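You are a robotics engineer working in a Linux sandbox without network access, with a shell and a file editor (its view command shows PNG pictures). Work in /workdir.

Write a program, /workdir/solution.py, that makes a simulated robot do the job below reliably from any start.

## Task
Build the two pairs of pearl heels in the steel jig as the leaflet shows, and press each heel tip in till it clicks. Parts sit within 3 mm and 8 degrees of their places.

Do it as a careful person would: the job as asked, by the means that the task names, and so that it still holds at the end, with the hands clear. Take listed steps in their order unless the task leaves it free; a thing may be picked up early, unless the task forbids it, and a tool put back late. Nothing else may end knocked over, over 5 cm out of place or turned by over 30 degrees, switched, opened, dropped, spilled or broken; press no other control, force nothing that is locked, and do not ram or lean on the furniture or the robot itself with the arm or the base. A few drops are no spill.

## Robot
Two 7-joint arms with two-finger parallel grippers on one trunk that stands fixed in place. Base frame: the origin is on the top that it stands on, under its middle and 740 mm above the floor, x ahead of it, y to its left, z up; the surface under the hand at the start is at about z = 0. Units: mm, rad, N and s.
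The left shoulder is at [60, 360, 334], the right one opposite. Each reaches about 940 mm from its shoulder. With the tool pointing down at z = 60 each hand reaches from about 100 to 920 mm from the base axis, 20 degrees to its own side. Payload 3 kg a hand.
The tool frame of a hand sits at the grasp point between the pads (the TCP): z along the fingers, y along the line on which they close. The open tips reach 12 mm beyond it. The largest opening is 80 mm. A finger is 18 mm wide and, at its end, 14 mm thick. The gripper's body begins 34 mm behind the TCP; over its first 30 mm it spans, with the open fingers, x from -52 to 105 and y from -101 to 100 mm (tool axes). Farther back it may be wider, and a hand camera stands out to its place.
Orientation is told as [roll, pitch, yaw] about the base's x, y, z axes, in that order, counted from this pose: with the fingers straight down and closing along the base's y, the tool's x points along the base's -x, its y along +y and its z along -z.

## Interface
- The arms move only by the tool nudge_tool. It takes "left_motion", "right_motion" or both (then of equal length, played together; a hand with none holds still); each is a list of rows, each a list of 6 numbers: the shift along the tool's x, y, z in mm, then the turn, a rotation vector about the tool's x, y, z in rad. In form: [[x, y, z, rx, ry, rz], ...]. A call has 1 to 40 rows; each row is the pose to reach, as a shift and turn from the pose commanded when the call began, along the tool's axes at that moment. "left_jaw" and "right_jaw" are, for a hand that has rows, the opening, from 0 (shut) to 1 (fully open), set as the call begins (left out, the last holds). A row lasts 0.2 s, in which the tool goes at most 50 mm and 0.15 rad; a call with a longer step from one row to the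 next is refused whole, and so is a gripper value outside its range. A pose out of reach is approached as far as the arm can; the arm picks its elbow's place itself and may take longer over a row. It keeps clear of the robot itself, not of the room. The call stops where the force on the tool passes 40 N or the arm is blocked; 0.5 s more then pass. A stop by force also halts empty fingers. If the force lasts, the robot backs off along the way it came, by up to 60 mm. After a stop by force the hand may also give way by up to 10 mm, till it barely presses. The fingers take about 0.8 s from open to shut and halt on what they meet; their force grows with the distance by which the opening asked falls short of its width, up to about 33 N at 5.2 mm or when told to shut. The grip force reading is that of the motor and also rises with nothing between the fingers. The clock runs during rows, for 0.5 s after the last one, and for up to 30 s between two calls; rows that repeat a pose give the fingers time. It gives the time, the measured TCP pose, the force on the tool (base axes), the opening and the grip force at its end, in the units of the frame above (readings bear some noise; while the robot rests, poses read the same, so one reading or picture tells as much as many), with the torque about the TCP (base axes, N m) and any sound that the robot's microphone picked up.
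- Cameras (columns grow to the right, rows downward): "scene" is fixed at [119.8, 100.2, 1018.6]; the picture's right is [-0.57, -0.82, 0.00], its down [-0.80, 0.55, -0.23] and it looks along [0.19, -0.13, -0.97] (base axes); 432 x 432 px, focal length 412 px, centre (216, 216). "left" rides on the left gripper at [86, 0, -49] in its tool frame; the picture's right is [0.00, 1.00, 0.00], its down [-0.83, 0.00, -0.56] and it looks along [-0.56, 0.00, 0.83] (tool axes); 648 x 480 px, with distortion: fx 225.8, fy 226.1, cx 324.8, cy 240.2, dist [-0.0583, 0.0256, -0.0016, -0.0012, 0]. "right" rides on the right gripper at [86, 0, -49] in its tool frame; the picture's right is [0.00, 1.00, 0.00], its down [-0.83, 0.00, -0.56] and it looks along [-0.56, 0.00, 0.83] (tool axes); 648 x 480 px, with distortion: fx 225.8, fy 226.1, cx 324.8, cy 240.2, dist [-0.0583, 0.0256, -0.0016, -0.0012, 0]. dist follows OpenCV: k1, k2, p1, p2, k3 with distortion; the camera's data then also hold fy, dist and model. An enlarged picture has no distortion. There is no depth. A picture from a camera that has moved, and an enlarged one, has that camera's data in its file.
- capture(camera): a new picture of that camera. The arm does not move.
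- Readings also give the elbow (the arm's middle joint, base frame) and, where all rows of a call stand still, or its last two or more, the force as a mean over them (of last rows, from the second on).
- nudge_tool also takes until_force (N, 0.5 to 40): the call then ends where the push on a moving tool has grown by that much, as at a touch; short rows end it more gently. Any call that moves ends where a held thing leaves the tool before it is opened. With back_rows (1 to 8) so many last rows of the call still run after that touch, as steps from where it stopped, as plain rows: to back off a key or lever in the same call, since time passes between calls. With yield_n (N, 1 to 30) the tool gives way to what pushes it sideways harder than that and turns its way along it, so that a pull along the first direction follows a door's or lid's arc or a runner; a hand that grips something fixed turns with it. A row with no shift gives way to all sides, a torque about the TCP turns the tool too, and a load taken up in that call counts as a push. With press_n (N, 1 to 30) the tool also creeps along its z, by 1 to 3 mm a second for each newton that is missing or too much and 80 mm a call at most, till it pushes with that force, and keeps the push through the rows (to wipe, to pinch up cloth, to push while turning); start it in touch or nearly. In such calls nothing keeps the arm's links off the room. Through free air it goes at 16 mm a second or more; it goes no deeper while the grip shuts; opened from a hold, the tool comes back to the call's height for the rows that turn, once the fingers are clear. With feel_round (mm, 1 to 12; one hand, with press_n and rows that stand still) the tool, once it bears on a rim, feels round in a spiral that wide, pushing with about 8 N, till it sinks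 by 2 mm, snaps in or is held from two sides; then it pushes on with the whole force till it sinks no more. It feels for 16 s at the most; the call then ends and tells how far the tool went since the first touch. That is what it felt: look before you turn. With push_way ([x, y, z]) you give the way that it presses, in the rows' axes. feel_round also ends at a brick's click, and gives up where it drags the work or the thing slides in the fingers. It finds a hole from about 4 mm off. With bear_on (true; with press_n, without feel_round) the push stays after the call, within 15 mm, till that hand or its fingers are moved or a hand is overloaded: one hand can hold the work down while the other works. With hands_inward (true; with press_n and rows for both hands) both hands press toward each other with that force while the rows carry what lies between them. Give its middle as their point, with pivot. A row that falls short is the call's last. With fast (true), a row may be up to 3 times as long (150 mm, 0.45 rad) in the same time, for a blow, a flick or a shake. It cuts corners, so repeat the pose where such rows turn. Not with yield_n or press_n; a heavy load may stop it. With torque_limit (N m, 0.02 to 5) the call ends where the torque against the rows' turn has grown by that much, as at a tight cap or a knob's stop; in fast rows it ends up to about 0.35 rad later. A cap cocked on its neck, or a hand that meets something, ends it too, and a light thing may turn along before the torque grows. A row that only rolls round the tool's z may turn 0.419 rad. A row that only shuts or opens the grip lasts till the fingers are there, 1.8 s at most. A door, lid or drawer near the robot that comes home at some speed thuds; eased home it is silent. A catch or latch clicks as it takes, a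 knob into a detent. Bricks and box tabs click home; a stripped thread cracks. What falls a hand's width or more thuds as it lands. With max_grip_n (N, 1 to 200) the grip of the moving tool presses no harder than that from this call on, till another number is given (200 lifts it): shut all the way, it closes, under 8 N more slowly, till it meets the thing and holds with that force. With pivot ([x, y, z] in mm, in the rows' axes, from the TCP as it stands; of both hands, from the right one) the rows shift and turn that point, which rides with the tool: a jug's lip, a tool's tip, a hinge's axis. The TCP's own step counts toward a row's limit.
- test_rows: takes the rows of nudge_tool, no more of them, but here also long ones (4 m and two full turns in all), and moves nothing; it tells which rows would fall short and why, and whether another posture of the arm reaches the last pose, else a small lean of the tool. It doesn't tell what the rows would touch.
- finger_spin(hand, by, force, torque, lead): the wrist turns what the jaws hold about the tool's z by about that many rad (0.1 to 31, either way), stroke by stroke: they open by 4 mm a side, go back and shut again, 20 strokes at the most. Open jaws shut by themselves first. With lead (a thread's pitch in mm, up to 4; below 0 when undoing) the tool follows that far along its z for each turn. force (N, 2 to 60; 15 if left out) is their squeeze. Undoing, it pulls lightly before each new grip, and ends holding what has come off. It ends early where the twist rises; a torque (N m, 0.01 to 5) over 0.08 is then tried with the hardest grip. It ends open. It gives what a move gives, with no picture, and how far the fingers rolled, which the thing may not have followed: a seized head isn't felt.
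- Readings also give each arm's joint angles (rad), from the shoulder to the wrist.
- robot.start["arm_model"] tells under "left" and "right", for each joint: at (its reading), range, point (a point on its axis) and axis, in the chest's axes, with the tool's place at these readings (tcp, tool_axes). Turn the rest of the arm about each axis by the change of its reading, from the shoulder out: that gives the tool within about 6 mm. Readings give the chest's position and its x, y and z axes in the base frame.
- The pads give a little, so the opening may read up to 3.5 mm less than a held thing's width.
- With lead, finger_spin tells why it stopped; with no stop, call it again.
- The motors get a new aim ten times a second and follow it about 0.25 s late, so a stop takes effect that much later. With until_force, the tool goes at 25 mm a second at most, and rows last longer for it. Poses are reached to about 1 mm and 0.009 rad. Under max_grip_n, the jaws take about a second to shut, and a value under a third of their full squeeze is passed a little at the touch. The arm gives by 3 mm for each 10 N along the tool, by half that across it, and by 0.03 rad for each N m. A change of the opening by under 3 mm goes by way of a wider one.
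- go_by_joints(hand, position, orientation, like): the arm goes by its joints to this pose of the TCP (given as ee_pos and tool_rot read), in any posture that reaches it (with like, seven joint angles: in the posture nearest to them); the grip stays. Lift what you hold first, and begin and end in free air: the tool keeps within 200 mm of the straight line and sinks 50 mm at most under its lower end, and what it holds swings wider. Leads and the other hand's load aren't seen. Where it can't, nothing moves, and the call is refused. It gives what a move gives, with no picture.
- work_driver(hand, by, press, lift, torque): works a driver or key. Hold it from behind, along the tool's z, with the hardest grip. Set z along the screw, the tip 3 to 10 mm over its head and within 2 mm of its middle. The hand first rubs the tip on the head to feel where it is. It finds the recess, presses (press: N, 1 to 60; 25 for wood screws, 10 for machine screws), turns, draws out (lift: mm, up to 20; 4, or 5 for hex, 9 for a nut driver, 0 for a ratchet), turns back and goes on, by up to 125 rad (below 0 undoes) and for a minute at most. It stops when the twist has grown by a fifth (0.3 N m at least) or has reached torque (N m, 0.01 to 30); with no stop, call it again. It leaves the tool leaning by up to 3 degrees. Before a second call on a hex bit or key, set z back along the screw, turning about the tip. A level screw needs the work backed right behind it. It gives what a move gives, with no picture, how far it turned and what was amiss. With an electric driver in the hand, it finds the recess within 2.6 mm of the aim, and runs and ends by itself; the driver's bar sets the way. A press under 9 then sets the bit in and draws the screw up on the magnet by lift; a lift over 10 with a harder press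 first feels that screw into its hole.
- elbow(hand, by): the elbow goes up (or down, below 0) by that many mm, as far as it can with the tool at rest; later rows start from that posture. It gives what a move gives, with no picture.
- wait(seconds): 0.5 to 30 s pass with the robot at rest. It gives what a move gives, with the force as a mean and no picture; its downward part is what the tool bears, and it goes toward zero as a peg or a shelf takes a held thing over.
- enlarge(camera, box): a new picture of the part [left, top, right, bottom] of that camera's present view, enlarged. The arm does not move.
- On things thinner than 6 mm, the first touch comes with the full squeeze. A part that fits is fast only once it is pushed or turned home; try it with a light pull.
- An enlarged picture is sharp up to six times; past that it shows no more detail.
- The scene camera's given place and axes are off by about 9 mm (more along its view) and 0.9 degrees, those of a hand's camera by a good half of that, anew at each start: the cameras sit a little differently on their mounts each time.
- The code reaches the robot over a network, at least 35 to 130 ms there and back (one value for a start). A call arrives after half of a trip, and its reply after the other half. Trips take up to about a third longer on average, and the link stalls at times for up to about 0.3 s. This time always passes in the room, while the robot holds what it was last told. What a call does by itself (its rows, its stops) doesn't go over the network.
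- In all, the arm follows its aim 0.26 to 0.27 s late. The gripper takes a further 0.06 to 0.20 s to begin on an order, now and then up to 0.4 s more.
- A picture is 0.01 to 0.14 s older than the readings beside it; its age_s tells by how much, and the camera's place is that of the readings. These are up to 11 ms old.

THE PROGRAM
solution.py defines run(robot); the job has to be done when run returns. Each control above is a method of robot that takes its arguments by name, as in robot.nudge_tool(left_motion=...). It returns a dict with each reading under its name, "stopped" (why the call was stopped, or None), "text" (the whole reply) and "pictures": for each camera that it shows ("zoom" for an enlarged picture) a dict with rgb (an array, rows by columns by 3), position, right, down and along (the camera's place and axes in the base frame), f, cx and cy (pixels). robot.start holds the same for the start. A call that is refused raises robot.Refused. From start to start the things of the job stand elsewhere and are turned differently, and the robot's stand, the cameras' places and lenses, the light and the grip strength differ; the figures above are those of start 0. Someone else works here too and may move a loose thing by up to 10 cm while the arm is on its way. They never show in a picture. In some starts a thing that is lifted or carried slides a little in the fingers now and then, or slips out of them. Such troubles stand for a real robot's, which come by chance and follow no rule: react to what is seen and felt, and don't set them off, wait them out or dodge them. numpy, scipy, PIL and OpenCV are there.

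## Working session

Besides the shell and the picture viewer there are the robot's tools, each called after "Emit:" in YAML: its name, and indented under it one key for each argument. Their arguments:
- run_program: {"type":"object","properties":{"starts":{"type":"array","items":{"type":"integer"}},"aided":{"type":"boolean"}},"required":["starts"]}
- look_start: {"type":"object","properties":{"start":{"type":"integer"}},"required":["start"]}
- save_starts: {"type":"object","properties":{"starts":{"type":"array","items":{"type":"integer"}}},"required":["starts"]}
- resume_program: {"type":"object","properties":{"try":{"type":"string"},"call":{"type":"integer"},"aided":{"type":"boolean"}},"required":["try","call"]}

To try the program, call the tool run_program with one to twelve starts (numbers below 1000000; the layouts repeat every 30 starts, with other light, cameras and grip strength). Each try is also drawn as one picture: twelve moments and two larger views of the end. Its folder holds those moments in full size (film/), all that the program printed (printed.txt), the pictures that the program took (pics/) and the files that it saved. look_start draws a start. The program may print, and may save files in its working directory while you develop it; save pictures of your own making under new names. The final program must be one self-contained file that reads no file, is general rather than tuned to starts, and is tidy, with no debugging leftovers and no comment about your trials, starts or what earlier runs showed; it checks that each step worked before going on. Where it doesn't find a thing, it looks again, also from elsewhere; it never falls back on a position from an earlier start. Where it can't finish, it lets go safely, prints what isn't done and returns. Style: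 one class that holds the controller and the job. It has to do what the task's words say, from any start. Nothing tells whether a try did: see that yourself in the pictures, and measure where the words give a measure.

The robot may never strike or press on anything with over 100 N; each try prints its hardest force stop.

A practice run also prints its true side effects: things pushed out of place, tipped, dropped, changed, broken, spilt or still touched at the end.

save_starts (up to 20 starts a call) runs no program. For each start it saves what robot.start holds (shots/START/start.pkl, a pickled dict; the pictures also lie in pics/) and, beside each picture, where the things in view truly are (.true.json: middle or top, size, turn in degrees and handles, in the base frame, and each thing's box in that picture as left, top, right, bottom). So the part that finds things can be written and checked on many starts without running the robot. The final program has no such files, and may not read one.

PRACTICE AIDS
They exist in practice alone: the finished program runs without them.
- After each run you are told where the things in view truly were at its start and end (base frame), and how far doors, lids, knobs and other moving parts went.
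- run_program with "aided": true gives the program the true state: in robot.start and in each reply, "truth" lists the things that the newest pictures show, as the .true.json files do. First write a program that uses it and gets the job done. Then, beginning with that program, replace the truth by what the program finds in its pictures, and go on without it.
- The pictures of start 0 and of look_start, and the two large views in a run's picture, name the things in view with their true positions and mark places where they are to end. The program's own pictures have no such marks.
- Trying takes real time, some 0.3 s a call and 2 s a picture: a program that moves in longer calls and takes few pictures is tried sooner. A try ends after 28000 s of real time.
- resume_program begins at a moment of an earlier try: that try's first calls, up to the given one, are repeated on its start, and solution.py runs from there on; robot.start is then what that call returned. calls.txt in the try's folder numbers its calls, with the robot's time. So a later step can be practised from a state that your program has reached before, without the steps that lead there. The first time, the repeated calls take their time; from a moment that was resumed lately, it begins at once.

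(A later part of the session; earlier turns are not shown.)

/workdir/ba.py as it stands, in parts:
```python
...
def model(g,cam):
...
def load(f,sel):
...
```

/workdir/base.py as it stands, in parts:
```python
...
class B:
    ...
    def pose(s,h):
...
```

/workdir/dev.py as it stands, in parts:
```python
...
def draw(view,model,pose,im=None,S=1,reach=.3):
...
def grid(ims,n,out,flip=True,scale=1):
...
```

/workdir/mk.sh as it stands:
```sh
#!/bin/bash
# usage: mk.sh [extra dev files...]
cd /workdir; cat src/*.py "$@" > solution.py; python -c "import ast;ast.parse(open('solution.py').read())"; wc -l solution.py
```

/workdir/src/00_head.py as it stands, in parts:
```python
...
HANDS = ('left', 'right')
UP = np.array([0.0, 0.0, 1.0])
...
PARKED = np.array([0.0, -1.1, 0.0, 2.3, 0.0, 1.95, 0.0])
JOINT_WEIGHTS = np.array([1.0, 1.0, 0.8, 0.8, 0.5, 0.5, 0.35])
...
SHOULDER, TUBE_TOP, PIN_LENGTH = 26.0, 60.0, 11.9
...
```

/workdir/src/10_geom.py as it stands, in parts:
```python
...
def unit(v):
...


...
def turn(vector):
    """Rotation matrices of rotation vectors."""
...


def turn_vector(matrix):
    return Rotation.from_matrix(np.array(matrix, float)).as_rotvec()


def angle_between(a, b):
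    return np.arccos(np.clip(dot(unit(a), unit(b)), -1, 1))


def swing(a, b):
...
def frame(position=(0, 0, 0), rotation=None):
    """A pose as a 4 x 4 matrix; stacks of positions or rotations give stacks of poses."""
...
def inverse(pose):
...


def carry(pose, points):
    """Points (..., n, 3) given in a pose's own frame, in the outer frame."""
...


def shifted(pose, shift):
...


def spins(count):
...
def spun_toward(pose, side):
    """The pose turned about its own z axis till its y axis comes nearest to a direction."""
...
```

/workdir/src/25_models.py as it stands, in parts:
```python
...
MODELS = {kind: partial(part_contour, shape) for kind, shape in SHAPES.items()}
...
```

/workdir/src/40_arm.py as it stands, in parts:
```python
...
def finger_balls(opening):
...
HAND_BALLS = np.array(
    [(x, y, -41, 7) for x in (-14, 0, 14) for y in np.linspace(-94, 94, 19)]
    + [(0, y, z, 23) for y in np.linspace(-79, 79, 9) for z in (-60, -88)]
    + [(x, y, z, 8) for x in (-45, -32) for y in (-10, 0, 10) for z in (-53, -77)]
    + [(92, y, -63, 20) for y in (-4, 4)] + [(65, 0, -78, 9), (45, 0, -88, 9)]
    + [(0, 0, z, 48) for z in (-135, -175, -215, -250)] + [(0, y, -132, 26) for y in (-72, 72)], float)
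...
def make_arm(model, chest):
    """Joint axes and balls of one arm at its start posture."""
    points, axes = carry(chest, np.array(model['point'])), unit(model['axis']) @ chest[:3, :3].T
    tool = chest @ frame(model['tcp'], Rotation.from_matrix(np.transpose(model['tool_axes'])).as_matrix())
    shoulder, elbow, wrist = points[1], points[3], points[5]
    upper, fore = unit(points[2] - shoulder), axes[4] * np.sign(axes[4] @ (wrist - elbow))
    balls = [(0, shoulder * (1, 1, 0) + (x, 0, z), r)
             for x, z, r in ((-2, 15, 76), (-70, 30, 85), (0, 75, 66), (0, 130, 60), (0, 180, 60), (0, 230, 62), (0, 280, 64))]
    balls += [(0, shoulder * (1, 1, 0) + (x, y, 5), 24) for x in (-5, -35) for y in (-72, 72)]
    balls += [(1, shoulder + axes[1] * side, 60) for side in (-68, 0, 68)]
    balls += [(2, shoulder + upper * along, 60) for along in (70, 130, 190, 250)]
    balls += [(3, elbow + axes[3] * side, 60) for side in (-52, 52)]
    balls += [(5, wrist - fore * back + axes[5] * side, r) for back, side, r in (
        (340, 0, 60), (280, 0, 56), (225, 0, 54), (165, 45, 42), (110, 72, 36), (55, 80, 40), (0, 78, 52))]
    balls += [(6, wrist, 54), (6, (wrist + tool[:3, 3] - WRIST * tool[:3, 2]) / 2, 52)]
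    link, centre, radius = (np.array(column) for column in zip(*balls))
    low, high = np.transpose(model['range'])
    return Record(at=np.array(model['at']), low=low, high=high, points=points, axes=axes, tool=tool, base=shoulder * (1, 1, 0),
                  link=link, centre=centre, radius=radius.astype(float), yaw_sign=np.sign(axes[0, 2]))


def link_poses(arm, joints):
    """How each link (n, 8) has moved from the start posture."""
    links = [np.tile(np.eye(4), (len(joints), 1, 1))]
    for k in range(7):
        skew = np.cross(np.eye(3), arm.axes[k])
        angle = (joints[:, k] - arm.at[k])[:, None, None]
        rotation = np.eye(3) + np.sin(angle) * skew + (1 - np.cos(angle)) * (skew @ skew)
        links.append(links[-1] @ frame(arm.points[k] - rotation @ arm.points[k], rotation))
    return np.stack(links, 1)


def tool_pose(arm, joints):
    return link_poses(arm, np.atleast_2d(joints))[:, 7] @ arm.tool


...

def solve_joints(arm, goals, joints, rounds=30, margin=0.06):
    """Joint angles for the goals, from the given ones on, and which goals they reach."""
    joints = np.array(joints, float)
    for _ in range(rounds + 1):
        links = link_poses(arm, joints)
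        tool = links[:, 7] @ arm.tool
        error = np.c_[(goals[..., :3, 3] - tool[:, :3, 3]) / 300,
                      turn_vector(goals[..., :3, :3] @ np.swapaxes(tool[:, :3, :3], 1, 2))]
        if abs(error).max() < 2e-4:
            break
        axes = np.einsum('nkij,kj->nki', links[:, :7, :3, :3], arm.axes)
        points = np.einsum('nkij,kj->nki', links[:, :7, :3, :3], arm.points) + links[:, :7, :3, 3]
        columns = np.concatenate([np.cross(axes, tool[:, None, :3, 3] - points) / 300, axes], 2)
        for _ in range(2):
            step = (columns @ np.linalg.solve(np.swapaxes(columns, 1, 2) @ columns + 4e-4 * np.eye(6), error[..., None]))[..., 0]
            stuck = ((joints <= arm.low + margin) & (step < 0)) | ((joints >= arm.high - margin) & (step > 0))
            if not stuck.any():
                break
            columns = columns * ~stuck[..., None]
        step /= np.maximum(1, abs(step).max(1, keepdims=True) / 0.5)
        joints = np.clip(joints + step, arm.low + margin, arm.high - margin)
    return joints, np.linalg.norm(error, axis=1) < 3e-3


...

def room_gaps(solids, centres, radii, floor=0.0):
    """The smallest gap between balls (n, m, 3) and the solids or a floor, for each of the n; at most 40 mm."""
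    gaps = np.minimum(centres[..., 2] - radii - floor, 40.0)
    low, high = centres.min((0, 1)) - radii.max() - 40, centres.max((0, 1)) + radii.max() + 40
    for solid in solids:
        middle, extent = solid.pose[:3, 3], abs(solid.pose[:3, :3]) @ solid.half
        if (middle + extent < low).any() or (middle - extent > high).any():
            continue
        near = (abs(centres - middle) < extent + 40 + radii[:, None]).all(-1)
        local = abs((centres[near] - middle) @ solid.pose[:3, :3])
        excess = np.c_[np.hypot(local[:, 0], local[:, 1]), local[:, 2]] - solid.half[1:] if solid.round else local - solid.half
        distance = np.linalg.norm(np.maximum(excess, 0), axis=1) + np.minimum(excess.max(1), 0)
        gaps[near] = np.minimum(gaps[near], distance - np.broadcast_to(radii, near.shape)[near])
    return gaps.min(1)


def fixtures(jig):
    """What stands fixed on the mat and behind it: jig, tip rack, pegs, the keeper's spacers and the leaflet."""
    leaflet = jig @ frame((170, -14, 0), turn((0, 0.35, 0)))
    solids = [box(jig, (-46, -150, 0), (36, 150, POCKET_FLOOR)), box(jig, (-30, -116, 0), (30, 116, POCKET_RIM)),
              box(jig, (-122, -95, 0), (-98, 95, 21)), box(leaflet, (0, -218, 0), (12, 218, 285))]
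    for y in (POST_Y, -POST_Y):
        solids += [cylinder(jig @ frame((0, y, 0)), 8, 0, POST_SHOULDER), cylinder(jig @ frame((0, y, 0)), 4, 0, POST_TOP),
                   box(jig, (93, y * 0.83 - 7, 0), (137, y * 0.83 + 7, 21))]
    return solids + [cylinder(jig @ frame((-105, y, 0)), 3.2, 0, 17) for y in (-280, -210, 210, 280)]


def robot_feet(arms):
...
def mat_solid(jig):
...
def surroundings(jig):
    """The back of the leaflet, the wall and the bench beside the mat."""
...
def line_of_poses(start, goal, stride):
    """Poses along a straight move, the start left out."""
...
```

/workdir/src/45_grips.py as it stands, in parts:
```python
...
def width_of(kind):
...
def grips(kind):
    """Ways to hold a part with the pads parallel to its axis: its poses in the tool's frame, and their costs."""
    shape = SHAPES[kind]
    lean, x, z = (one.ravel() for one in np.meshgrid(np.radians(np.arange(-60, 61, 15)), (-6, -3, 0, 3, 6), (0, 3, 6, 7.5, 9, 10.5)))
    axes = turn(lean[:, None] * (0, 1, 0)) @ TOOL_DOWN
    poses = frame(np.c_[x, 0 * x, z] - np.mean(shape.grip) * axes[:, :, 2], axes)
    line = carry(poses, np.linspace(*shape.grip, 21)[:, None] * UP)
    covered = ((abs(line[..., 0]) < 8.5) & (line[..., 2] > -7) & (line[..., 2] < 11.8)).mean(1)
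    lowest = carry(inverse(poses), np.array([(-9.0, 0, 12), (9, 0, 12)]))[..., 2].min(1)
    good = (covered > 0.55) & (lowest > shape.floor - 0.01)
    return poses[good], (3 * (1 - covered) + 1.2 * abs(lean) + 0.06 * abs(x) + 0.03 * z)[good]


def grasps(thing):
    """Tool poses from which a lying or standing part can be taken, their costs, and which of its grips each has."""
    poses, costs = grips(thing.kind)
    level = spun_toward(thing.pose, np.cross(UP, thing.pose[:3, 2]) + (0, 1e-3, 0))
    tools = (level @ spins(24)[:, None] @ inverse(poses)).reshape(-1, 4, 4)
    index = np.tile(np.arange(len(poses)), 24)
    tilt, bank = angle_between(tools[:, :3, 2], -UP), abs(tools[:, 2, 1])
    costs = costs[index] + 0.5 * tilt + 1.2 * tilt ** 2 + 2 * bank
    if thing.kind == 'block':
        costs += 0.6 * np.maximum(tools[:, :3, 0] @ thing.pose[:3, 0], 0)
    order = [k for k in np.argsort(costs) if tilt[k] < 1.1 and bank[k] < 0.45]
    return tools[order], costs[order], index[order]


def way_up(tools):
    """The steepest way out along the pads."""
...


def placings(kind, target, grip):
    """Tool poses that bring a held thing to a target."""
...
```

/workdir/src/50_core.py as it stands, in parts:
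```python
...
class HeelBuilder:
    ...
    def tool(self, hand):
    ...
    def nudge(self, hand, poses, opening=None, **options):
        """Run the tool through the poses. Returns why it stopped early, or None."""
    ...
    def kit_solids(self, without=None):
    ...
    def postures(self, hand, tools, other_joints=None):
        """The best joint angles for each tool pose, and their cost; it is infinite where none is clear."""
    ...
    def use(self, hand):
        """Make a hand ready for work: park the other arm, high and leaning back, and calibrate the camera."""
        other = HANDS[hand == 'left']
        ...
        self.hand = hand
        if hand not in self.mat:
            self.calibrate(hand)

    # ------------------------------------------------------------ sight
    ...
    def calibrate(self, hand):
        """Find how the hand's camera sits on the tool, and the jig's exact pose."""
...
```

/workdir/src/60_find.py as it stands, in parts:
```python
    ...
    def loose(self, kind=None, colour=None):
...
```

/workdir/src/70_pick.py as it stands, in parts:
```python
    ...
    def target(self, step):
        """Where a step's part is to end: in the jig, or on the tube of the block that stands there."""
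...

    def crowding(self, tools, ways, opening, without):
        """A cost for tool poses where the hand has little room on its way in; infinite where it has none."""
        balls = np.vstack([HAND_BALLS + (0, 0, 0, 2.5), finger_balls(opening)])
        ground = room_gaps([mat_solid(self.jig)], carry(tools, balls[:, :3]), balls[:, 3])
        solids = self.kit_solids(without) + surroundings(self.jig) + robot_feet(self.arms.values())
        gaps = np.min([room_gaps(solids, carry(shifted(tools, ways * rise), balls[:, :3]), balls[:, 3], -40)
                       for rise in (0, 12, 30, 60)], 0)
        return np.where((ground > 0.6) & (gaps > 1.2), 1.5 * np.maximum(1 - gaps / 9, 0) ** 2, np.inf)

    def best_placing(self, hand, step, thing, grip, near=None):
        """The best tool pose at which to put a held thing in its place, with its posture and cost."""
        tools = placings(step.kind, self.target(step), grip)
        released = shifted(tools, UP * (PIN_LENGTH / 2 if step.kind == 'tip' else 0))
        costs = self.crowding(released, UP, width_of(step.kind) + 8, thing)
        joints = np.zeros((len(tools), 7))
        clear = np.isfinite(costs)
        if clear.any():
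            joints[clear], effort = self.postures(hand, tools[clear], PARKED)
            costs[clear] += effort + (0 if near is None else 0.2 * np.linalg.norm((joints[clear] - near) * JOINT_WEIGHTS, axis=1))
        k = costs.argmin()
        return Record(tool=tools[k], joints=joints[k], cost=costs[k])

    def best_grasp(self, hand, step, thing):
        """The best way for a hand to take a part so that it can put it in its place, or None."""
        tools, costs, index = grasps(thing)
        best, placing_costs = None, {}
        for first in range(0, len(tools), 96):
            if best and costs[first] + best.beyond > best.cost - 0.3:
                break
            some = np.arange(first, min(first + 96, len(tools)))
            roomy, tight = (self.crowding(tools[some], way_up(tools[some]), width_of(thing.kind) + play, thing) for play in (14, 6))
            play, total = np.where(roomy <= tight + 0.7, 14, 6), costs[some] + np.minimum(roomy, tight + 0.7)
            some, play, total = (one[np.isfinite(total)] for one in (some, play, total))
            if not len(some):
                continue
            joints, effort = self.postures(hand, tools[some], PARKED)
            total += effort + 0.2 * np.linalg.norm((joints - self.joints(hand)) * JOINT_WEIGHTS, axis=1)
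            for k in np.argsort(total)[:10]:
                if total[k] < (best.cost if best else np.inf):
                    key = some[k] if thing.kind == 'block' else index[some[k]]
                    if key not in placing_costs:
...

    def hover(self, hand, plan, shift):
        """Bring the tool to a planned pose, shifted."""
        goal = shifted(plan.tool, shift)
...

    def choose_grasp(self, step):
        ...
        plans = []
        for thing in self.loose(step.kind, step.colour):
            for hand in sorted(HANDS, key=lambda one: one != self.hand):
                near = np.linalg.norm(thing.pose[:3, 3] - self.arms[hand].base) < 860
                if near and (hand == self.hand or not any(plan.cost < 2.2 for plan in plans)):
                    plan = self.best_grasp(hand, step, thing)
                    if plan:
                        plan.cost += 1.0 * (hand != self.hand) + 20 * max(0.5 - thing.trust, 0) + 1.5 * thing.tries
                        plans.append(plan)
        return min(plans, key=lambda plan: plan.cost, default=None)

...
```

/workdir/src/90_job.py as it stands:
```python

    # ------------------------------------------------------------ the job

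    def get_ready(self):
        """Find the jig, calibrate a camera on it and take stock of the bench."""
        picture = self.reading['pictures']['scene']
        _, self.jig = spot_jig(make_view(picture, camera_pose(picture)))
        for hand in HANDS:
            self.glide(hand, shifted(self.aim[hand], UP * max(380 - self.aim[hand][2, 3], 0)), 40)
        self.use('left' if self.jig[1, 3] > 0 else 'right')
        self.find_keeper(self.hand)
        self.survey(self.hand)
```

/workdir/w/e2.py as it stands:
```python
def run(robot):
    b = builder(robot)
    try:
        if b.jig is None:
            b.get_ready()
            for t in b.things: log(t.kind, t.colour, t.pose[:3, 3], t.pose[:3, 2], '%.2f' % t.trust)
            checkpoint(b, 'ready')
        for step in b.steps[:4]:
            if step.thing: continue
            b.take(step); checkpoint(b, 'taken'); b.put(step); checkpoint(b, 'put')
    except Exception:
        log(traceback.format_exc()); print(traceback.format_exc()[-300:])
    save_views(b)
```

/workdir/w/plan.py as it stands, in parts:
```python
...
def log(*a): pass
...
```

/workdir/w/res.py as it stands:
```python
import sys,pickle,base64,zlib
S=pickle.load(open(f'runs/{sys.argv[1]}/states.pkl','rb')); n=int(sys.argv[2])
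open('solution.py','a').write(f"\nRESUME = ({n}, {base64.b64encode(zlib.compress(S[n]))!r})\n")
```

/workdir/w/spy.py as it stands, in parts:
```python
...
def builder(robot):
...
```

```bash
kill -- -$(cat /tmp/bash_jobs.1000/e5a4473810b7/pid); cd /workdir; export OMP_NUM_THREADS=1 OPENBLAS_NUM_THREADS=1; timeout 200 ./py -m cProfile -s tottime w/plan.py 0 | head -30
```

```text
0 bL1.2 bL2.2/14 bL1.3/12 bR2.6/14 rR1.7 rR1.9 pR0.7 pR1.8/14 pR0.8 pR1.4/15 rR2.1 rR2.2 tR1.2 tR1.1 tL2.2 - 119s
         16540874 function calls (16525381 primitive calls) in 120.397 seconds

   Ordered by: internal time

   ncalls  tottime  percall  cumtime  percall filename:lineno(function)
     2983   19.564    0.007   45.819    0.015 <string>:915(room_gaps)
   440614   16.777    0.000   16.777    0.000 {method 'reduce' of 'numpy.ufunc' objects}
    12510   10.285    0.001   32.911    0.003 <string>:806(link_poses)
      813    6.200    0.008   50.332    0.062 <string>:828(solve_joints)
    96252    5.495    0.000   16.937    0.000 numeric.py:1556(cross)
    24615    5.314    0.000    5.314    0.000 {built-in method numpy._core._multiarray_umath.c_einsum}
   577512    4.103    0.000    5.975    0.000 numeric.py:1420(normalize_axis_tuple)
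     1626    3.835    0.002    4.270    0.003 <string>:882(ball_gaps)
    46265    3.293    0.000    4.236    0.000 _index_tricks_impl.py:344(__getitem__)
   288756    2.867    0.000   10.180    0.000 numeric.py:1482(moveaxis)
   175498    2.795    0.000    6.641    0.000 <string>:106(frame)
   273344    2.795    0.000    2.795    0.000 {built-in method builtins.abs}
     9258    2.672    0.000    6.944    0.001 <string>:90(turn_vector)
   299424    2.419    0.000    3.271    0.000 _twodim_base_impl.py:176(eye)
    15307    2.068    0.000    2.974    0.000 _linalg.py:382(solve)
    40746    1.861    0.000    2.390    0.000 _stride_tricks_impl.py:340(_broadcast_to)
     9262    1.317    0.000    2.454    0.000 numeric.py:2373(isclose)
    58484    1.134    0.000    3.120    0.000 <string>:893(cylinder)
    43701    1.098    0.000    2.130    0.000 _linalg.py:2623(norm)
   175526    1.058    0.000    1.141    0.000 _stride_tricks_impl.py:413(_broadcast_shape)
     3854    1.029    0.000    1.092    0.000 <string>:119(carry)
   476307    1.023    0.000    1.023    0.000 {built-in method numpy.zeros}
    12510    0.981    0.000    1.039    0.000 shape_base.py:380(stack)
   175498    0.864    0.000    2.525    0.000 _stride_tricks_impl.py:433(broadcast_shapes)
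```

```bash
cd /workdir && python - <<'EOF'
s=open('src/40_arm.py').read()
a=s.index('def link_poses'); b=s.index('def tool_pose')
s=s[:a]+'''def link_poses(arm, joints):
    """How each link (n, 8) has moved from the start posture."""
    angles = (joints - arm.at)[..., None, None]
    turns = np.eye(4) + np.sin(angles) * arm.twists + (1 - np.cos(angles)) * (arm.twists @ arm.twists)
    links = np.tile(np.eye(4), (len(joints), 8, 1, 1))
    for k in range(7):
        links[:, k + 1] = links[:, k] @ turns[:, k]
    return links


'''+s[b:]
s=s.replace('''    low, high = np.transpose(model['range'])
    return Record(at=np.array(model['at']), low=low, high=high, points=points, axes=axes, tool=tool, base=shoulder * (1, 1, 0),
                  link=link, centre=centre, radius=radius.astype(float), yaw_sign=np.sign(axes[0, 2]))''','''    low, high = np.transpose(model['range'])
    twists = np.zeros((7, 4, 4))
    twists[:, :3, :3], twists[:, :3, 3] = np.cross(np.eye(3), axes[:, None]), np.cross(points, axes)
    return Record(at=np.array(model['at']), low=low, high=high, points=points, axes=axes, twists=twists, tool=tool,
                  base=shoulder * (1, 1, 0), link=link, centre=centre, radius=radius.astype(float), yaw_sign=np.sign(axes[0, 2]))''')
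s=s.replace("def solve_joints(arm, goals, joints, rounds=30, margin=0.06):","def solve_joints(arm, goals, joints, rounds=16, margin=0.06):")
s=s.replace("turn_vector(goals[..., :3, :3] @ np.swapaxes(tool[:, :3, :3], 1, 2))]","turn_vector(goals[..., :3, :3] @ np.swapaxes(tool[:, :3, :3], 1, 2))]")
a=s.index('def room_gaps'); b=s.index('def fixtures')
s=s[:a]+'''def room_gaps(solids, centres, radii, floor=0.0, most=40.0):
    """The smallest gap between balls (n, m, 3) and the solids or a floor, for each of the n; `most` at the most."""
    points, radii = np.ascontiguousarray(centres.reshape(-1, 3).T), np.tile(radii, len(centres))
    gaps = np.minimum(points[2] - radii - floor, most)
    low, high = points - radii - most, points + radii + most
    lowest, highest = low.min(1), high.max(1)
    for solid in solids:
        middle, extent = solid.pose[:3, 3], abs(solid.pose[:3, :3]) @ solid.half
        if (middle + extent < lowest).any() or (middle - extent > highest).any():
            continue
        near = np.flatnonzero((low[2] < middle[2] + extent[2]) & (low[1] < middle[1] + extent[1]) & (high[1] > middle[1] - extent[1])
                              & (low[0] < middle[0] + extent[0]) & (high[0] > middle[0] - extent[0]))
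        local = abs(solid.pose[:3, :3].T @ (points[:, near] - middle[:, None]))
        excess = np.array([np.hypot(local[0], local[1]), local[2]]) - solid.half[1:, None] if solid.round else local - solid.half[:, None]
        distance = np.sqrt((np.maximum(excess, 0) ** 2).sum(0)) + np.minimum(excess.max(0), 0)
        gaps[near] = np.minimum(gaps[near], distance - radii[near])
    return gaps.reshape(len(centres), -1).min(1)


'''+s[b:]
open('src/40_arm.py','w').write(s)

s=open('src/10_geom.py').read()
s=s.replace('''def turn_vector(matrix):
    return Rotation.from_matrix(np.array(matrix, float)).as_rotvec()
''','''def turn_vector(matrix):
    """Rotation vectors of rotation matrices."""
    sine = (matrix - np.swapaxes(matrix, -1, -2))[..., (2, 0, 1), (1, 2, 0)] / 2
    angle = np.arctan2(np.linalg.norm(sine, axis=-1), (np.trace(matrix, axis1=-2, axis2=-1) - 1) / 2)
    if angle.max() > 3.1:
        return Rotation.from_matrix(np.array(matrix)).as_rotvec()
    return unit(sine) * angle[..., None]
''')
open('src/10_geom.py','w').write(s)

s=open('src/45_grips.py').read()
s=s.replace('''    """Ways to hold a part with the pads parallel to its axis: its poses in the tool's frame, and their costs."""''','''    """Ways to hold a part with the pads parallel to its axis: its poses in the tool's frame, their leans and costs."""''')
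s=s.replace("return poses[good], (3","return poses[good], lean[good], (3")
a=s.index('def grasps'); b=s.index('def way_up')
s=s[:a]+'''def grasps(thing):
    """Tool poses from which a resting part can be taken, cheapest first: tool, cost, lean and spin about the part."""
    poses, leans, costs = grips(thing.kind)
    level = spun_toward(thing.pose, np.cross(UP, thing.pose[:3, 2]) + (0, 1e-3, 0))
    tools = (level @ spins(24)[:, None] @ inverse(poses)).reshape(-1, 4, 4)
    spin, index = np.divmod(np.arange(len(tools)), len(poses))
    tilt, bank = angle_between(tools[:, :3, 2], -UP), abs(tools[:, 2, 1])
    costs = costs[index] + 0.5 * tilt + 1.2 * tilt ** 2 + 2 * bank
    if thing.kind == 'block':
        costs += 0.6 * np.maximum(tools[:, :3, 0] @ thing.pose[:3, 0], 0)
    return [Record(tool=tools[k], cost=costs[k], lean=leans[index[k]], spin=spin[k])
            for k in np.argsort(costs) if tilt[k] < 1.1 and bank[k] < 0.45]


'''+s[b:]
open('src/45_grips.py','w').write(s)

s=open('src/70_pick.py').read()
a=s.index('    def crowding'); b=s.index('    def hover')
s=s[:a]+'''    def crowding(self, tools, ways, opening, without):
        """A cost for tool poses where the hand has little room on its way in; infinite where it has none."""
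        balls = np.vstack([HAND_BALLS + (0, 0, 0, 2.5), finger_balls(opening)])
        centres = carry(tools, balls[:, :3])
        ground = room_gaps([mat_solid(self.jig)], centres, balls[:, 3], 0, 2)
        solids = self.kit_solids(without) + surroundings(self.jig) + robot_feet(self.arms.values())
        path = centres + np.array([0, 12, 30, 60])[:, None, None, None] * np.reshape(ways, (-1, 1, 3))
        gaps = room_gaps(solids, path.reshape((-1,) + centres.shape[1:]), balls[:, 3], -40, 9).reshape(4, -1).min(0)
        return np.where((ground > 0.6) & (gaps > 1.2), 1.5 * (1 - gaps / 9) ** 2, np.inf)

    def best_placing(self, hand, step, thing, grip, near=None):
        """The best tool pose at which to put a held thing in its place, with its posture and cost."""
        tools = placings(step.kind, self.target(step), grip)
        released = shifted(tools, UP * (PIN_LENGTH / 2 if step.kind == 'tip' else 0))
        costs = self.crowding(released, UP, width_of(step.kind) + 8, thing)
        joints = np.zeros((len(tools), 7))
        clear = np.isfinite(costs)
        if clear.any():
            joints[clear], effort = self.postures(hand, tools[clear], PARKED)
            costs[clear] += effort + (0 if near is None else 0.2 * np.linalg.norm((joints[clear] - near) * JOINT_WEIGHTS, axis=1))
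        k = costs.argmin()
        return Record(tool=tools[k], joints=joints[k], cost=costs[k])

    def clear_grasps(self, thing):
        """For each direction of the hand, the best grasp of a part that has room; cheapest first."""
        waiting, best = grasps(thing), {}
        while waiting:
            batch, waiting = waiting[:150], waiting[150:]
            tools = np.array([plan.tool for plan in batch])
            roomy, tight = (self.crowding(tools, way_up(tools), width_of(thing.kind) + play, thing) for play in (14, 6))
            for plan, wide, narrow in zip(batch, roomy, tight + 0.7):
                plan.cost, plan.opening = plan.cost + min(wide, narrow), width_of(thing.kind) + (14 if wide <= narrow else 6)
                if np.isfinite(plan.cost):
                    best[plan.lean, plan.spin] = min(best.get((plan.lean, plan.spin), plan), plan, key=lambda one: one.cost)
            waiting = [plan for plan in waiting if plan.cost + 0.2 < getattr(best.get((plan.lean, plan.spin)), 'cost', np.inf)]
        return sorted(best.values(), key=lambda plan: plan.cost)

    def best_grasp(self, hand, step, thing, plans):
        """Out of these grasps, the best for a hand that is to put the part in its place; None where none will do."""
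        best, placing_costs = Record(cost=np.inf), {}
        for first in range(0, len(plans), 48):
            batch = plans[first:first + 48]
            if batch[0].cost + 0.6 > best.cost:
                break
            joints, effort = self.postures(hand, np.array([plan.tool for plan in batch]), PARKED)
            costs = [plan.cost for plan in batch] + effort + 0.2 * np.linalg.norm((joints - self.joints(hand)) * JOINT_WEIGHTS, axis=1)
            for k in np.argsort(costs)[:12]:
                plan = batch[k]
                key = plan.lean, plan.spin * (thing.kind == 'block')
                if costs[k] < best.cost - 0.1 and key not in placing_costs:
                    placing_costs[key] = self.best_placing(hand, step, thing, inverse(plan.tool) @ thing.pose).cost
                if costs[k] + placing_costs.get(key, np.inf) < best.cost:
                    best = Record(hand=hand, thing=thing, tool=plan.tool, opening=plan.opening, joints=joints[k],
                                  cost=costs[k] + placing_costs[key])
        return best if np.isfinite(best.cost) else None

'''+s[b:]
s=s.replace('''        for thing in self.loose(step.kind, step.colour):
            for hand in sorted(HANDS, key=lambda one: one != self.hand):
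                near = np.linalg.norm(thing.pose[:3, 3] - self.arms[hand].base) < 860
                if near and (hand == self.hand or not any(plan.cost < 2.2 for plan in plans)):
                    plan = self.best_grasp(hand, step, thing)
                    if plan:
                        plan.cost += 1.0 * (hand != self.hand) + 20 * max(0.5 - thing.trust, 0) + 1.5 * thing.tries
                        plans.append(plan)
''','''        choices = [(thing, self.clear_grasps(thing)) for thing in self.loose(step.kind, step.colour)]
        for hand in sorted(HANDS, key=lambda one: one != self.hand):
            for thing, clear in choices:
                extra = 1.0 * (hand != self.hand) + 20 * max(0.5 - thing.trust, 0) + 1.5 * thing.tries
                reach = max(np.linalg.norm(pose[:3, 3] - self.arms[hand].base) for pose in (thing.pose, self.target(step)))
                if clear and reach < 860 and all(plan.cost > clear[0].cost + extra + 0.6 for plan in plans):
                    plan = self.best_grasp(hand, step, thing, clear)
                    if plan:
                        plan.cost += extra
                        plans.append(plan)
''')
s=s.replace("plan = self.best_grasp(hand, step, thing)\n","plan = self.best_grasp(hand, step, thing, self.clear_grasps(thing))\n")
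open('src/70_pick.py','w').write(s)
EOF
export OMP_NUM_THREADS=1 OPENBLAS_NUM_THREADS=1; timeout 200 ./py -m cProfile -s tottime w/plan.py 0 | head -20
```

```text
0 bL1.2 bL2.3/14 bL1.3/12 bR2.6/14 rR1.7 rR1.9 pR0.9 pL1.8 pL1.0 pL1.7/15 rL1.9 rL2.2 tL1.6/14 tL1.9/15 tR2.1 - 34s
         4340659 function calls (4325164 primitive calls) in 35.611 seconds

   Ordered by: internal time

   ncalls  tottime  percall  cumtime  percall filename:lineno(function)
     1660   12.970    0.008   17.628    0.011 <string>:921(room_gaps)
      390    1.440    0.004    6.176    0.016 <string>:834(solve_joints)
      635    1.401    0.002   21.453    0.034 <string>:1387(crowding)
   148302    1.368    0.000    1.368    0.000 {method 'reduce' of 'numpy.ufunc' objects}
     1660    1.346    0.001    1.346    0.001 {built-in method numpy.ascontiguousarray}
    10235    1.157    0.000    1.157    0.000 {built-in method numpy._core._multiarray_umath.c_einsum}
      780    1.140    0.001    1.274    0.002 <string>:888(ball_gaps)
       24    1.027    0.043   22.696    0.946 <string>:1410(clear_grasps)
     5180    1.003    0.000    1.451    0.000 <string>:813(link_poses)
    48996    0.737    0.000    1.962    0.000 <string>:899(cylinder)
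    15417    0.676    0.000    0.676    0.000 {method 'nonzero' of 'numpy.ndarray' objects}
    75579    0.638    0.000    1.876    0.000 <string>:111(frame)
     1465    0.566    0.000    0.581    0.000 <string>:124(carry)
    91808    0.511    0.000    0.689    0.000 _twodim_base_impl.py:176(eye)
```

```bash
cd /workdir && python - <<'EOF'
s=open('src/90_job.py').read()
s=s.replace('''        self.use('left' if self.jig[1, 3] > 0 else 'right')
''','''        for hand in HANDS[::-1 if self.jig[1, 3] > 0 else 1]:
            self.use(hand)
            try:
                self.calibrate(hand)
            except Setback as setback:
                print(setback)
            log(hand, self.jig[:3, 3], turn_vector(self.jig[:3, :3]) * 1000)
''')
open('src/90_job.py','w').write(s)
s=open('src/50_core.py').read()
s=s.replace('''        if hand not in self.mat:
            self.calibrate(hand)
''','').replace("Make a hand ready for work: park the other arm, high and leaning back, and calibrate the camera.","Make way for a hand: park the other arm, high and leaning back.")
open('src/50_core.py','w').write(s)
s=open('src/70_pick.py').read()
s=s.replace("for hand in sorted(HANDS, key=lambda one: one != self.hand):","for hand in sorted(self.mat, key=lambda one: one != self.hand):")
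open('src/70_pick.py','w').write(s)
s=open('w/plan.py').read()
s=s.replace("    return b\n","    b.mat={h:0 for h in HANDS}\n    return b\n")
open('w/plan.py','w').write(s)
EOF
./mk.sh w/spy.py w/e2.py; export OMP_NUM_THREADS=1 OPENBLAS_NUM_THREADS=1; (nohup ./py w/plan.py $(seq 1 19) > /tmp/a.txt 2>&1 &)
```

```text
1668 solution.py
```

Emit:
run_program:
  starts: [0]
  aided: true

```text
start 0: the program ran to its end; ended at 176 s after 104 calls; force stops 0; side effects: none; picture: runs/010_start0/film.png
truly, at the start (base frame, mm): keeper plate middle [466.0, 4.0, 25.0], turned -90.0 degrees; pink heel block middle [182.0, 105.0, 39.0], turned -4.0 degrees; gold crystal ring middle [456.0, -176.0, 13.0], turned -65.0 degrees; white pearl middle [460.0, 362.0, 22.0], turned -112.0 degrees; pink heel block middle [316.0, -363.0, 39.0], turned -67.0 degrees; gold crystal ring middle [233.0, 319.0, 13.0], turned -46.0 degrees; white pearl middle [249.0, 136.0, 22.0], turned -73.0 degrees; silver heel block middle [270.0, -279.0, 43.0], turned -47.0 degrees; silver crystal ring middle [138.0, -12.0, 4.0], turned 174.0 degrees; grey pearl middle [372.0, -314.0, 22.0], turned 0.0 degrees; silver heel block middle [190.0, 285.0, 39.0], turned -3.0 degrees; silver crystal ring middle [411.0, -43.0, 13.0], turned -114.0 degrees; grey pearl middle [489.0, 272.0, 22.0], turned -122.0 degrees; heel tip middle [336.0, 327.0, 21.0], turned -26.0 degrees; heel tip middle [380.0, 307.0, 21.0], turned 134.0 degrees; heel tip middle [161.0, -210.0, 12.0], turned 9.0 degrees
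truly, at the end (base frame, mm): keeper plate middle [466.0, 4.0, 25.0], turned -90.0 degrees; pink heel block middle [182.0, 105.0, 39.0], turned -4.0 degrees; gold crystal ring middle [456.0, -176.0, 13.0], turned -65.0 degrees; white pearl middle [460.0, 362.0, 22.0], turned -112.0 degrees; pink heel block middle [353.0, 91.0, 49.0], turned -90.0 degrees; gold crystal ring middle [233.0, 319.0, 13.0], turned -46.0 degrees; white pearl middle [249.0, 136.0, 22.0], turned -73.0 degrees; silver heel block middle [270.0, -279.0, 43.0], turned -47.0 degrees; silver crystal ring middle [138.0, -12.0, 4.0], turned 174.0 degrees; grey pearl middle [372.0, -314.0, 22.0], turned 0.0 degrees; silver heel block middle [190.0, 285.0, 39.0], turned -3.0 degrees; silver crystal ring middle [411.0, -43.0, 13.0], turned -114.0 degrees; grey pearl middle [489.0, 272.0, 22.0], turned -122.0 degrees; heel tip middle [336.0, 327.0, 21.0], turned -26.0 degrees; heel tip middle [380.0, 307.0, 21.0], turned 134.0 degrees; heel tip middle [161.0, -210.0, 12.0], turned 9.0 degrees
tep); checkpoint(b, 'put')
    ~~~~~~^^^^^^
  File "solution.py", line 1488, in take
    self.hover(hand, plan, way * HOVER)
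    ~~~~~~~~~~^^^^^^^^^^^^^^^^^^^^^^^^^
  File "solution.py", line 1446, in hover
    raise Setback('no posture over the place')
<run_path>.Setback: no posture over the place
```

```bash
cd /workdir; cut -c1-200 runs/010_start0/log.txt | grep -v "^  [0-9]* go" ; cat /tmp/a.txt
```

```text
  1 nu l t 2 [559.9, 271.0, 379.0] [0.0, 0.0, 0.0] F [0.4, -1.0, -0.3] w 80.0 0.0   
  2 nu r t 3 [562.2, -221.4, 378.9] [0.0, 0.0, 0.0] F [0.0, 0.2, -0.8] w 80.0 0.0   
right [350.91   4.22   0.  ] [ 0.    0.   -1.05]
left [350.74   4.16   0.  ] [0.   0.   0.42]
keeper blue [465.67   3.77  25.72] [ 0. -0.  1.] 1.00
block pink [ 313.   -364.13    9.  ] [ 0. -0.  1.] 0.69
pearl grey [ 371.75 -314.42   22.  ] [0. 0. 1.] 0.74
tip black [ 328.58 -295.4    26.4 ] [-0.  0.  1.] 0.74
ring silver [410.79 -42.26  12.75] [-0.  0.  1.] 0.76
ring gold [ 455.8  -175.61   12.75] [ 0. -0.  1.] 0.76
ring silver [137.51 -11.52   3.75] [0. 0. 1.] 0.53
tip black [ 160.54 -210.09   17.4 ] [-0.  0.  1.] 0.82
block silver [ 260.4  -277.64   16.01] [ 0.22 -0.06  0.97] 0.70
block pink [181.78 102.74   9.  ] [ 0. -0.  1.] 0.81
block silver [189.99 283.05   9.01] [0. 0. 1.] 0.72
pearl grey [489.27 273.28  22.  ] [ 0. -0.  1.] 0.64
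pearl white [248.99 136.79  22.  ] [-0. -0.  1.] 0.83
pearl white [459.24 362.75  21.99] [ 0. -0.  1.] 0.83
tip black [335.1  327.53  26.4 ] [-0. -0.  1.] 0.79
tip black [379.26 307.59  26.4 ] [0. 0. 1.] 0.77
ring gold [233.03 319.14  12.75] [-0.  0.  1.] 0.91
== CHECKPOINT 73 ready cpu 70
  79 nu l t 143 [313.8, -363.6, 167.9] [0.0, 0.003, -0.341] F [-0.3, 0.0, 0.0] w 80.0 0.0   
  81 nu l t 144 [313.1, -363.9, 104.1] [0.0, 0.005, -0.339] F [0.4, 0.5, -1.4] w 22.3 0.2 {'left_jaw': 0.28}  
take block pink trust 0.67 share 0.65 [ 313.52 -364.     29.01] [-0.96  0.16  1.79] [ 0. -0.  1.] cost 0.90
  83 nu l t 146 [312.1, -363.2, 80.2] [0.0, 0.005, -0.339] F [-0.2, -0.5, -0.1] w 22.3 0.1   
  84 nu l t 147 [312.6, -364.8, 64.8] [-0.002, -0.003, -0.339] F [-0.5, -0.2, -0.1] w 22.3 0.2 {'until_force': 6}  
  85 nu l t 149 [313.3, -363.5, 59.5] [0.011, 0.003, -0.339] F [-1.7, -0.8, -0.3] w 22.3 0.1 {'until_force': 6}  
  86 nu l t 150 [313.3, -363.7, 59.9] [0.009, 0.003, -0.339] F [0.3, -0.2, 0.7] w 7.2 33.2 {'left_jaw': 0.0}  
  87 nu l t 151 [312.4, -364.2, 71.1] [0.009, 0.003, -0.339] F [-0.6, 0.5, -0.1] w 7.2 33.4   
  88 nu l t 153 [313.4, -363.9, 169.6] [0.009, 0.003, -0.339] F [-0.2, -0.5, -0.2] w 7.2 32.6   
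== CHECKPOINT 88 taken cpu 80
load block share 0.77 [ 0.08 -0.32 49.91] d [-0.51 -0.15  0.81] turn [-0.01  0.   -0.  ]
  91 nu l t 159 [350.6, 91.2, 87.2] [0.0, -0.002, -0.74] F [0.2, 0.6, -0.7] w 7.2 33.3   
load block share 0.73 [-0.02 -0.24 50.13] d [-0.09  0.08  0.22] turn [-0.    0.01 -0.  ]
  93 nu l t 161 [350.0, 92.0, 78.7] [0.002, -0.009, -0.738] F [0.8, 0.6, -0.4] w 7.2 32.3   
err [-0.44  0.42 -1.63]
  94 nu l t 162 [350.5, 91.7, 77.6] [0.002, -0.009, -0.747] F [0.8, 0.6, -0.3] w 7.2 32.7   
err [0.05 0.12 0.77]
  95 nu l t 163 [351.8, 91.8, 73.7] [-0.005, -0.017, -0.738] F [-0.4, -0.3, -0.8] w 7.2 33.1   
err [ 1.42 -0.31 -0.62]
  96 nu l t 164 [351.1, 91.7, 73.1] [-0.005, -0.017, -0.738] F [0.1, -0.1, 0.2] w 7.2 33.4 {'until_force': 5} stopped in row 3 (left hand): the force on the tool changed by as much as was asked; the c
put stopped in row 3 (left hand): the force on the tool changed by as much as was asked; the commanded pose now lies on the row's line, as far along as the tool got [ 0.72 -0.41  3.18]
  97 nu l t 165 [351.1, 91.7, 73.1] [0.003, -0.017, -0.738] F [-0.2, -1.0, 0.2] w 18.4 0.1 {'left_jaw': 0.23}  
  98 nu l t 167 [350.8, 90.2, 118.9] [0.003, -0.017, -0.738] F [-0.1, 0.5, -0.3] w 18.4 0.1   
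placed block share 0.67 [ 0.06 -0.16 -0.37] [0.   0.   0.13]
  100 nu l t 168 [351.5, 90.2, 150.0] [0.003, -0.017, -0.74] F [-1.3, -0.4, -0.1] w 18.4 0.1   
== CHECKPOINT 100 put cpu 81
Traceback (most recent call last):
  File "solution.py", line 1665, in run
    b.take(step); checkpoint(b, 'taken'); b.put(step); checkpoint(b, 'put')
    ~~~~~~^^^^^^
  File "solution.py", line 1488, in take
    self.hover(hand, plan, way * HOVER)
    ~~~~~~~~~~^^^^^^^^^^^^^^^^^^^^^^^^^
  File "solution.py", line 1446, in hover
    raise Setback('no posture over the place')
<run_path>.Setback: no posture over the place

1 bL1.7 bL1.4 bL0.9 bL1.8/14 rR2.7 rR4.2/15 pR1.1 pR1.2 pR1.0 pR2.3/29 rR2.3 rL2.9 tL1.9/15 tR2.4 tR1.2 - 36s
2 bL1.9 bR3.6/29 bL1.9 bR3.2/14 rL2.7 rL3.8/14 pL1.1 pR3.9/29 pR1.3/15 pR1.8/15 rL2.6 rR4.5 tR1.7/15 tL2.1 tL1.6/14 - 45s
3 bR2.1 bR2.7/29 bL2.6/14 bR4.2/45 rL2.8 rR4.3 pR1.8/14 - pR1.6/14 pR2.2/29 rL2.6 rL3.3/14 tL1.2 tL1.2 tR3.0/15 tR3.5/45 51s
4 bL2.0 bR3.7/29 bR1.0 bL2.8/14 rL2.6 rL5.2 pL1.2 pL1.8 pL1.6 pL1.2 rL1.7 - tL1.6/15 tL2.2/14 tR2.3 tR2.5/29 43s
5 bL1.0 bL1.1 bL1.8 bR2.6/14 rR1.7 rR1.8 pR0.8 pR1.9/14 pR1.2 NONE[array([100.,  38.,  15.])] rR1.8 rL2.6 tL1.3 tL1.1 tL1.8 - 32s
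6 bL1.9 bL2.5/29 bL1.5/15 bR3.2/29 rR2.6 rL2.7 pL1.4/14 pL1.6/14 pL0.6 pL0.7 rL1.6 - tL1.1 tL1.1 tR3.1/14 tR2.6/29 58s
```

```bash
cd /workdir && cat >> dev.py <<'EOF'
def load_views(run):
    d=pickle.load(open(f'runs/{run}/views.pkl','rb'))
    for v in d['views']: v.rgb=cv2.imdecode(v.jpg,1)
    return d
def show(views,out,n=3,scale=1,reach=.35):
    ims=[]
    for v in views:
        im=v.rgb[:,:,::-1].copy()
        for k,p in getattr(v,'fits',[]): im=draw(v,MODELS[k],p,im,reach=reach)
        im=np.ascontiguousarray(im[::-1,::-1]); cv2.putText(im,'%d %s'%(v.n,v.by),(8,30),0,.9,(255,255,0),2); ims.append(im); v.blurs={}
    grid(ims,n,out,flip=False,scale=scale)
EOF
cat > w/show.py <<'EOF'
from dev import *
import sys
d=load_views(sys.argv[1]); a,b=int(sys.argv[2]),int(sys.argv[3])
V=[v for v in d['views'] if a<=v.n<=b and (len(sys.argv)<6 or v.by in sys.argv[5].split(','))]
sc=float(sys.argv[4]) if len(sys.argv)>4 else .8
show(V,'v/a.png',int(2.5/sc),sc)
EOF
cat > w/a.py <<'EOF'
from dev import *
d=load_views('010_start0'); V=[v for v in d['views'] if 78<=v.n<=99]
P=frame((313.3,-364.05,9),turn(UP*np.radians(23)))
for v in V:
    if not hasattr(v,'fits'): v.fits=[('block',P)]
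show(V,'v/a.png',3,.85)
EOF
./py w/a.py
cat > w/e3.py <<'EOF'
def run(robot):
    b = builder(robot); h = 'left'; D = []
    def go(p, **kw):
        a = b.aim[h].copy(); b.nudge(h, p, **kw); D.append((tag, b.aim[h].copy(), b.tool(h), b.joints(h), b.reading['t']))
    base = b.aim[h].copy()
    for ax in range(3):
        tag = 'step%d' % ax
        for k in list(range(1, 13)) + list(range(11, -1, -1)): go([shifted(base, np.eye(3)[ax] * 0.4 * k)])
    tag = 'rest'
    for k in range(3): go([base] * 5)
    rng = np.random.default_rng(0)
    for stride in (1, 3, 8, 20):
        for k in range(6):
            g = shifted(base, np.r_[rng.uniform(-3, 3, 2), 0]) @ frame(rotation=turn(rng.uniform(-.02, .02, 3)))
            tag = 'up'; go(line_of_poses(b.aim[h], shifted(g, UP * 20), 20))
            tag = 'down%d' % stride; go(line_of_poses(b.aim[h], g, stride))
    pickle.dump(D, open('d.pkl', 'wb'))
EOF
./mk.sh w/spy.py w/e3.py; ./py w/res.py 010_start0 88; head -3 runs/010_start0/calls.txt | cut -c1-150; sed -n 87,89p runs/010_start0/calls.txt | cut -c1-150
```

```text
1672 solution.py
1 1.9 s nudge_tool
2 3.1 s nudge_tool
3 5.5 s go_by_joints
87 151.1 s nudge_tool
88 152.8 s nudge_tool
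89 156.3 s go_by_joints
```

View /workdir/v/a.png

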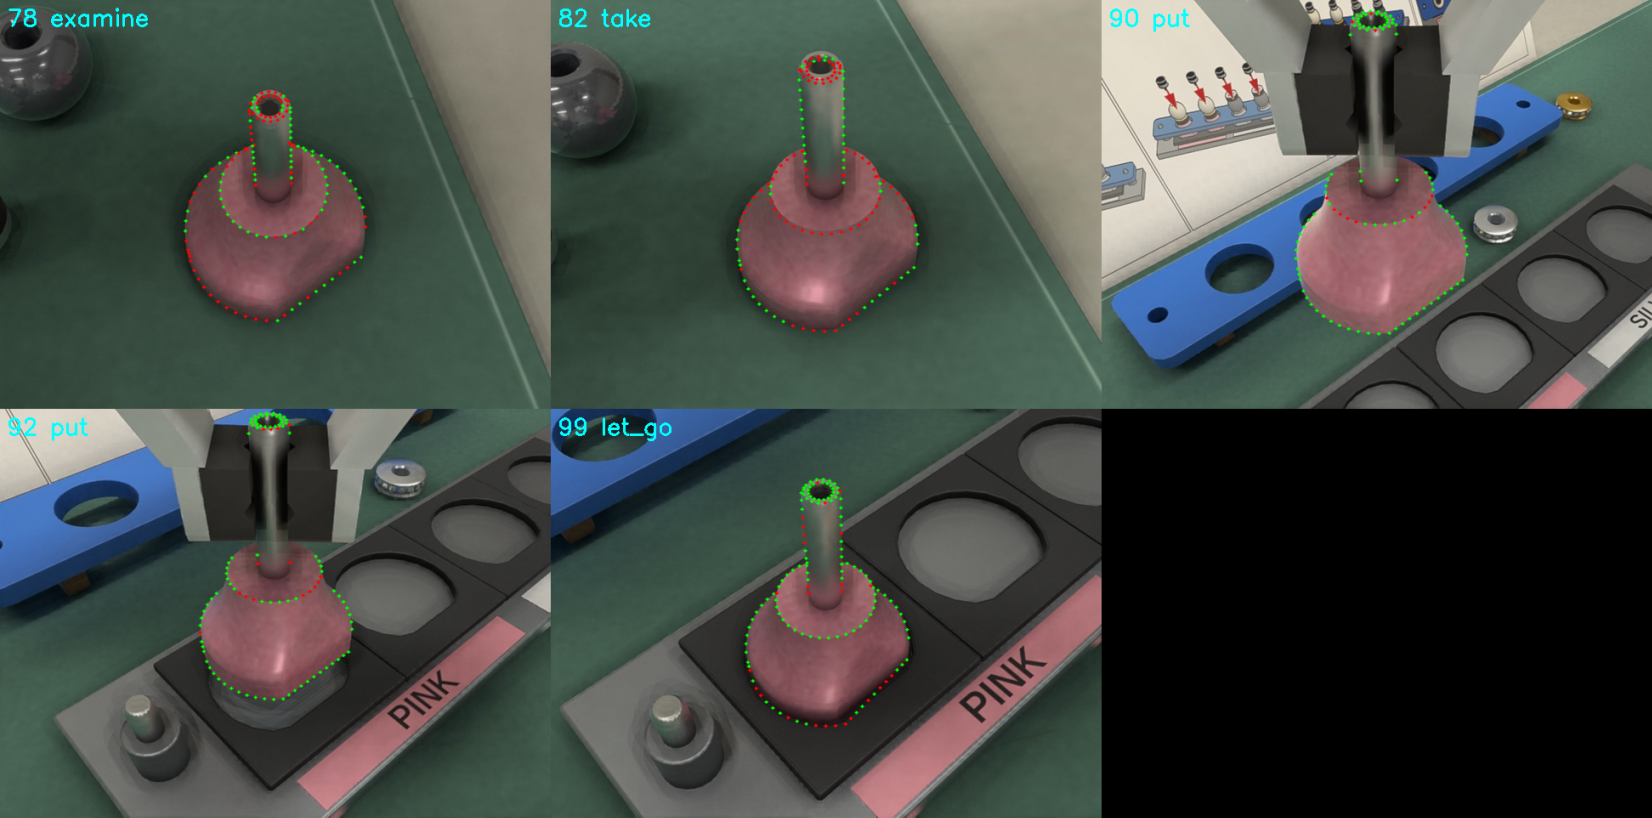

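Emit:
resume_program:
  try: "010_start0"
  call: 88
  aided: true

```text
start 0: the program ran to its end; ended at 297 s after 123 calls; force stops 0; side effects: hl block1 is still touched; picture: runs/011_start0/film.png
truly, at the start (base frame, mm): keeper plate middle [466.0, 4.0, 25.0], turned -90.0 degrees; pink heel block middle [182.0, 105.0, 39.0], turned -4.0 degrees; gold crystal ring middle [456.0, -176.0, 13.0], turned -65.0 degrees; white pearl middle [460.0, 362.0, 22.0], turned -112.0 degrees; pink heel block middle [316.0, -363.0, 39.0], turned -67.0 degrees; gold crystal ring middle [233.0, 319.0, 13.0], turned -46.0 degrees; white pearl middle [249.0, 136.0, 22.0], turned -73.0 degrees; silver heel block middle [270.0, -279.0, 43.0], turned -47.0 degrees; silver crystal ring middle [138.0, -12.0, 4.0], turned 174.0 degrees; grey pearl middle [372.0, -314.0, 22.0], turned 0.0 degrees; silver heel block middle [190.0, 285.0, 39.0], turned -3.0 degrees; silver crystal ring middle [411.0, -43.0, 13.0], turned -114.0 degrees; grey pearl middle [489.0, 272.0, 22.0], turned -122.0 degrees; heel tip middle [336.0, 327.0, 21.0], turned -26.0 degrees; heel tip middle [380.0, 307.0, 21.0], turned 134.0 degrees; heel tip middle [161.0, -210.0, 12.0], turned 9.0 degrees
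truly, at the end (base frame, mm): keeper plate middle [466.0, 4.0, 25.0], turned -90.0 degrees; pink heel block middle [182.0, 105.0, 39.0], turned -4.0 degrees; white pearl middle [460.0, 362.0, 22.0], turned -112.0 degrees; pink heel block middle [316.0, -360.0, 149.0], turned -66.0 degrees; gold crystal ring middle [233.0, 319.0, 13.0], turned -46.0 degrees; silver crystal ring middle [138.0, -12.0, 4.0], turned 174.0 degrees; silver heel block middle [190.0, 285.0, 39.0], turned -3.0 degrees; silver crystal ring middle [411.0, -43.0, 13.0], turned -114.0 degrees; grey pearl middle [489.0, 272.0, 22.0], turned -122.0 degrees; heel tip middle [336.0, 327.0, 21.0], turned -26.0 degrees; heel tip middle [380.0, 307.0, 21.0], turned 134.0 degrees; heel tip middle [161.0, -210.0, 12.0], turned 9.0 degrees; heel jig middle [346.0, 4.0, 28.0], turned -90.0 degrees; heel kit board middle [351.0, 4.0, 11.0], turned -90.0 degrees
```

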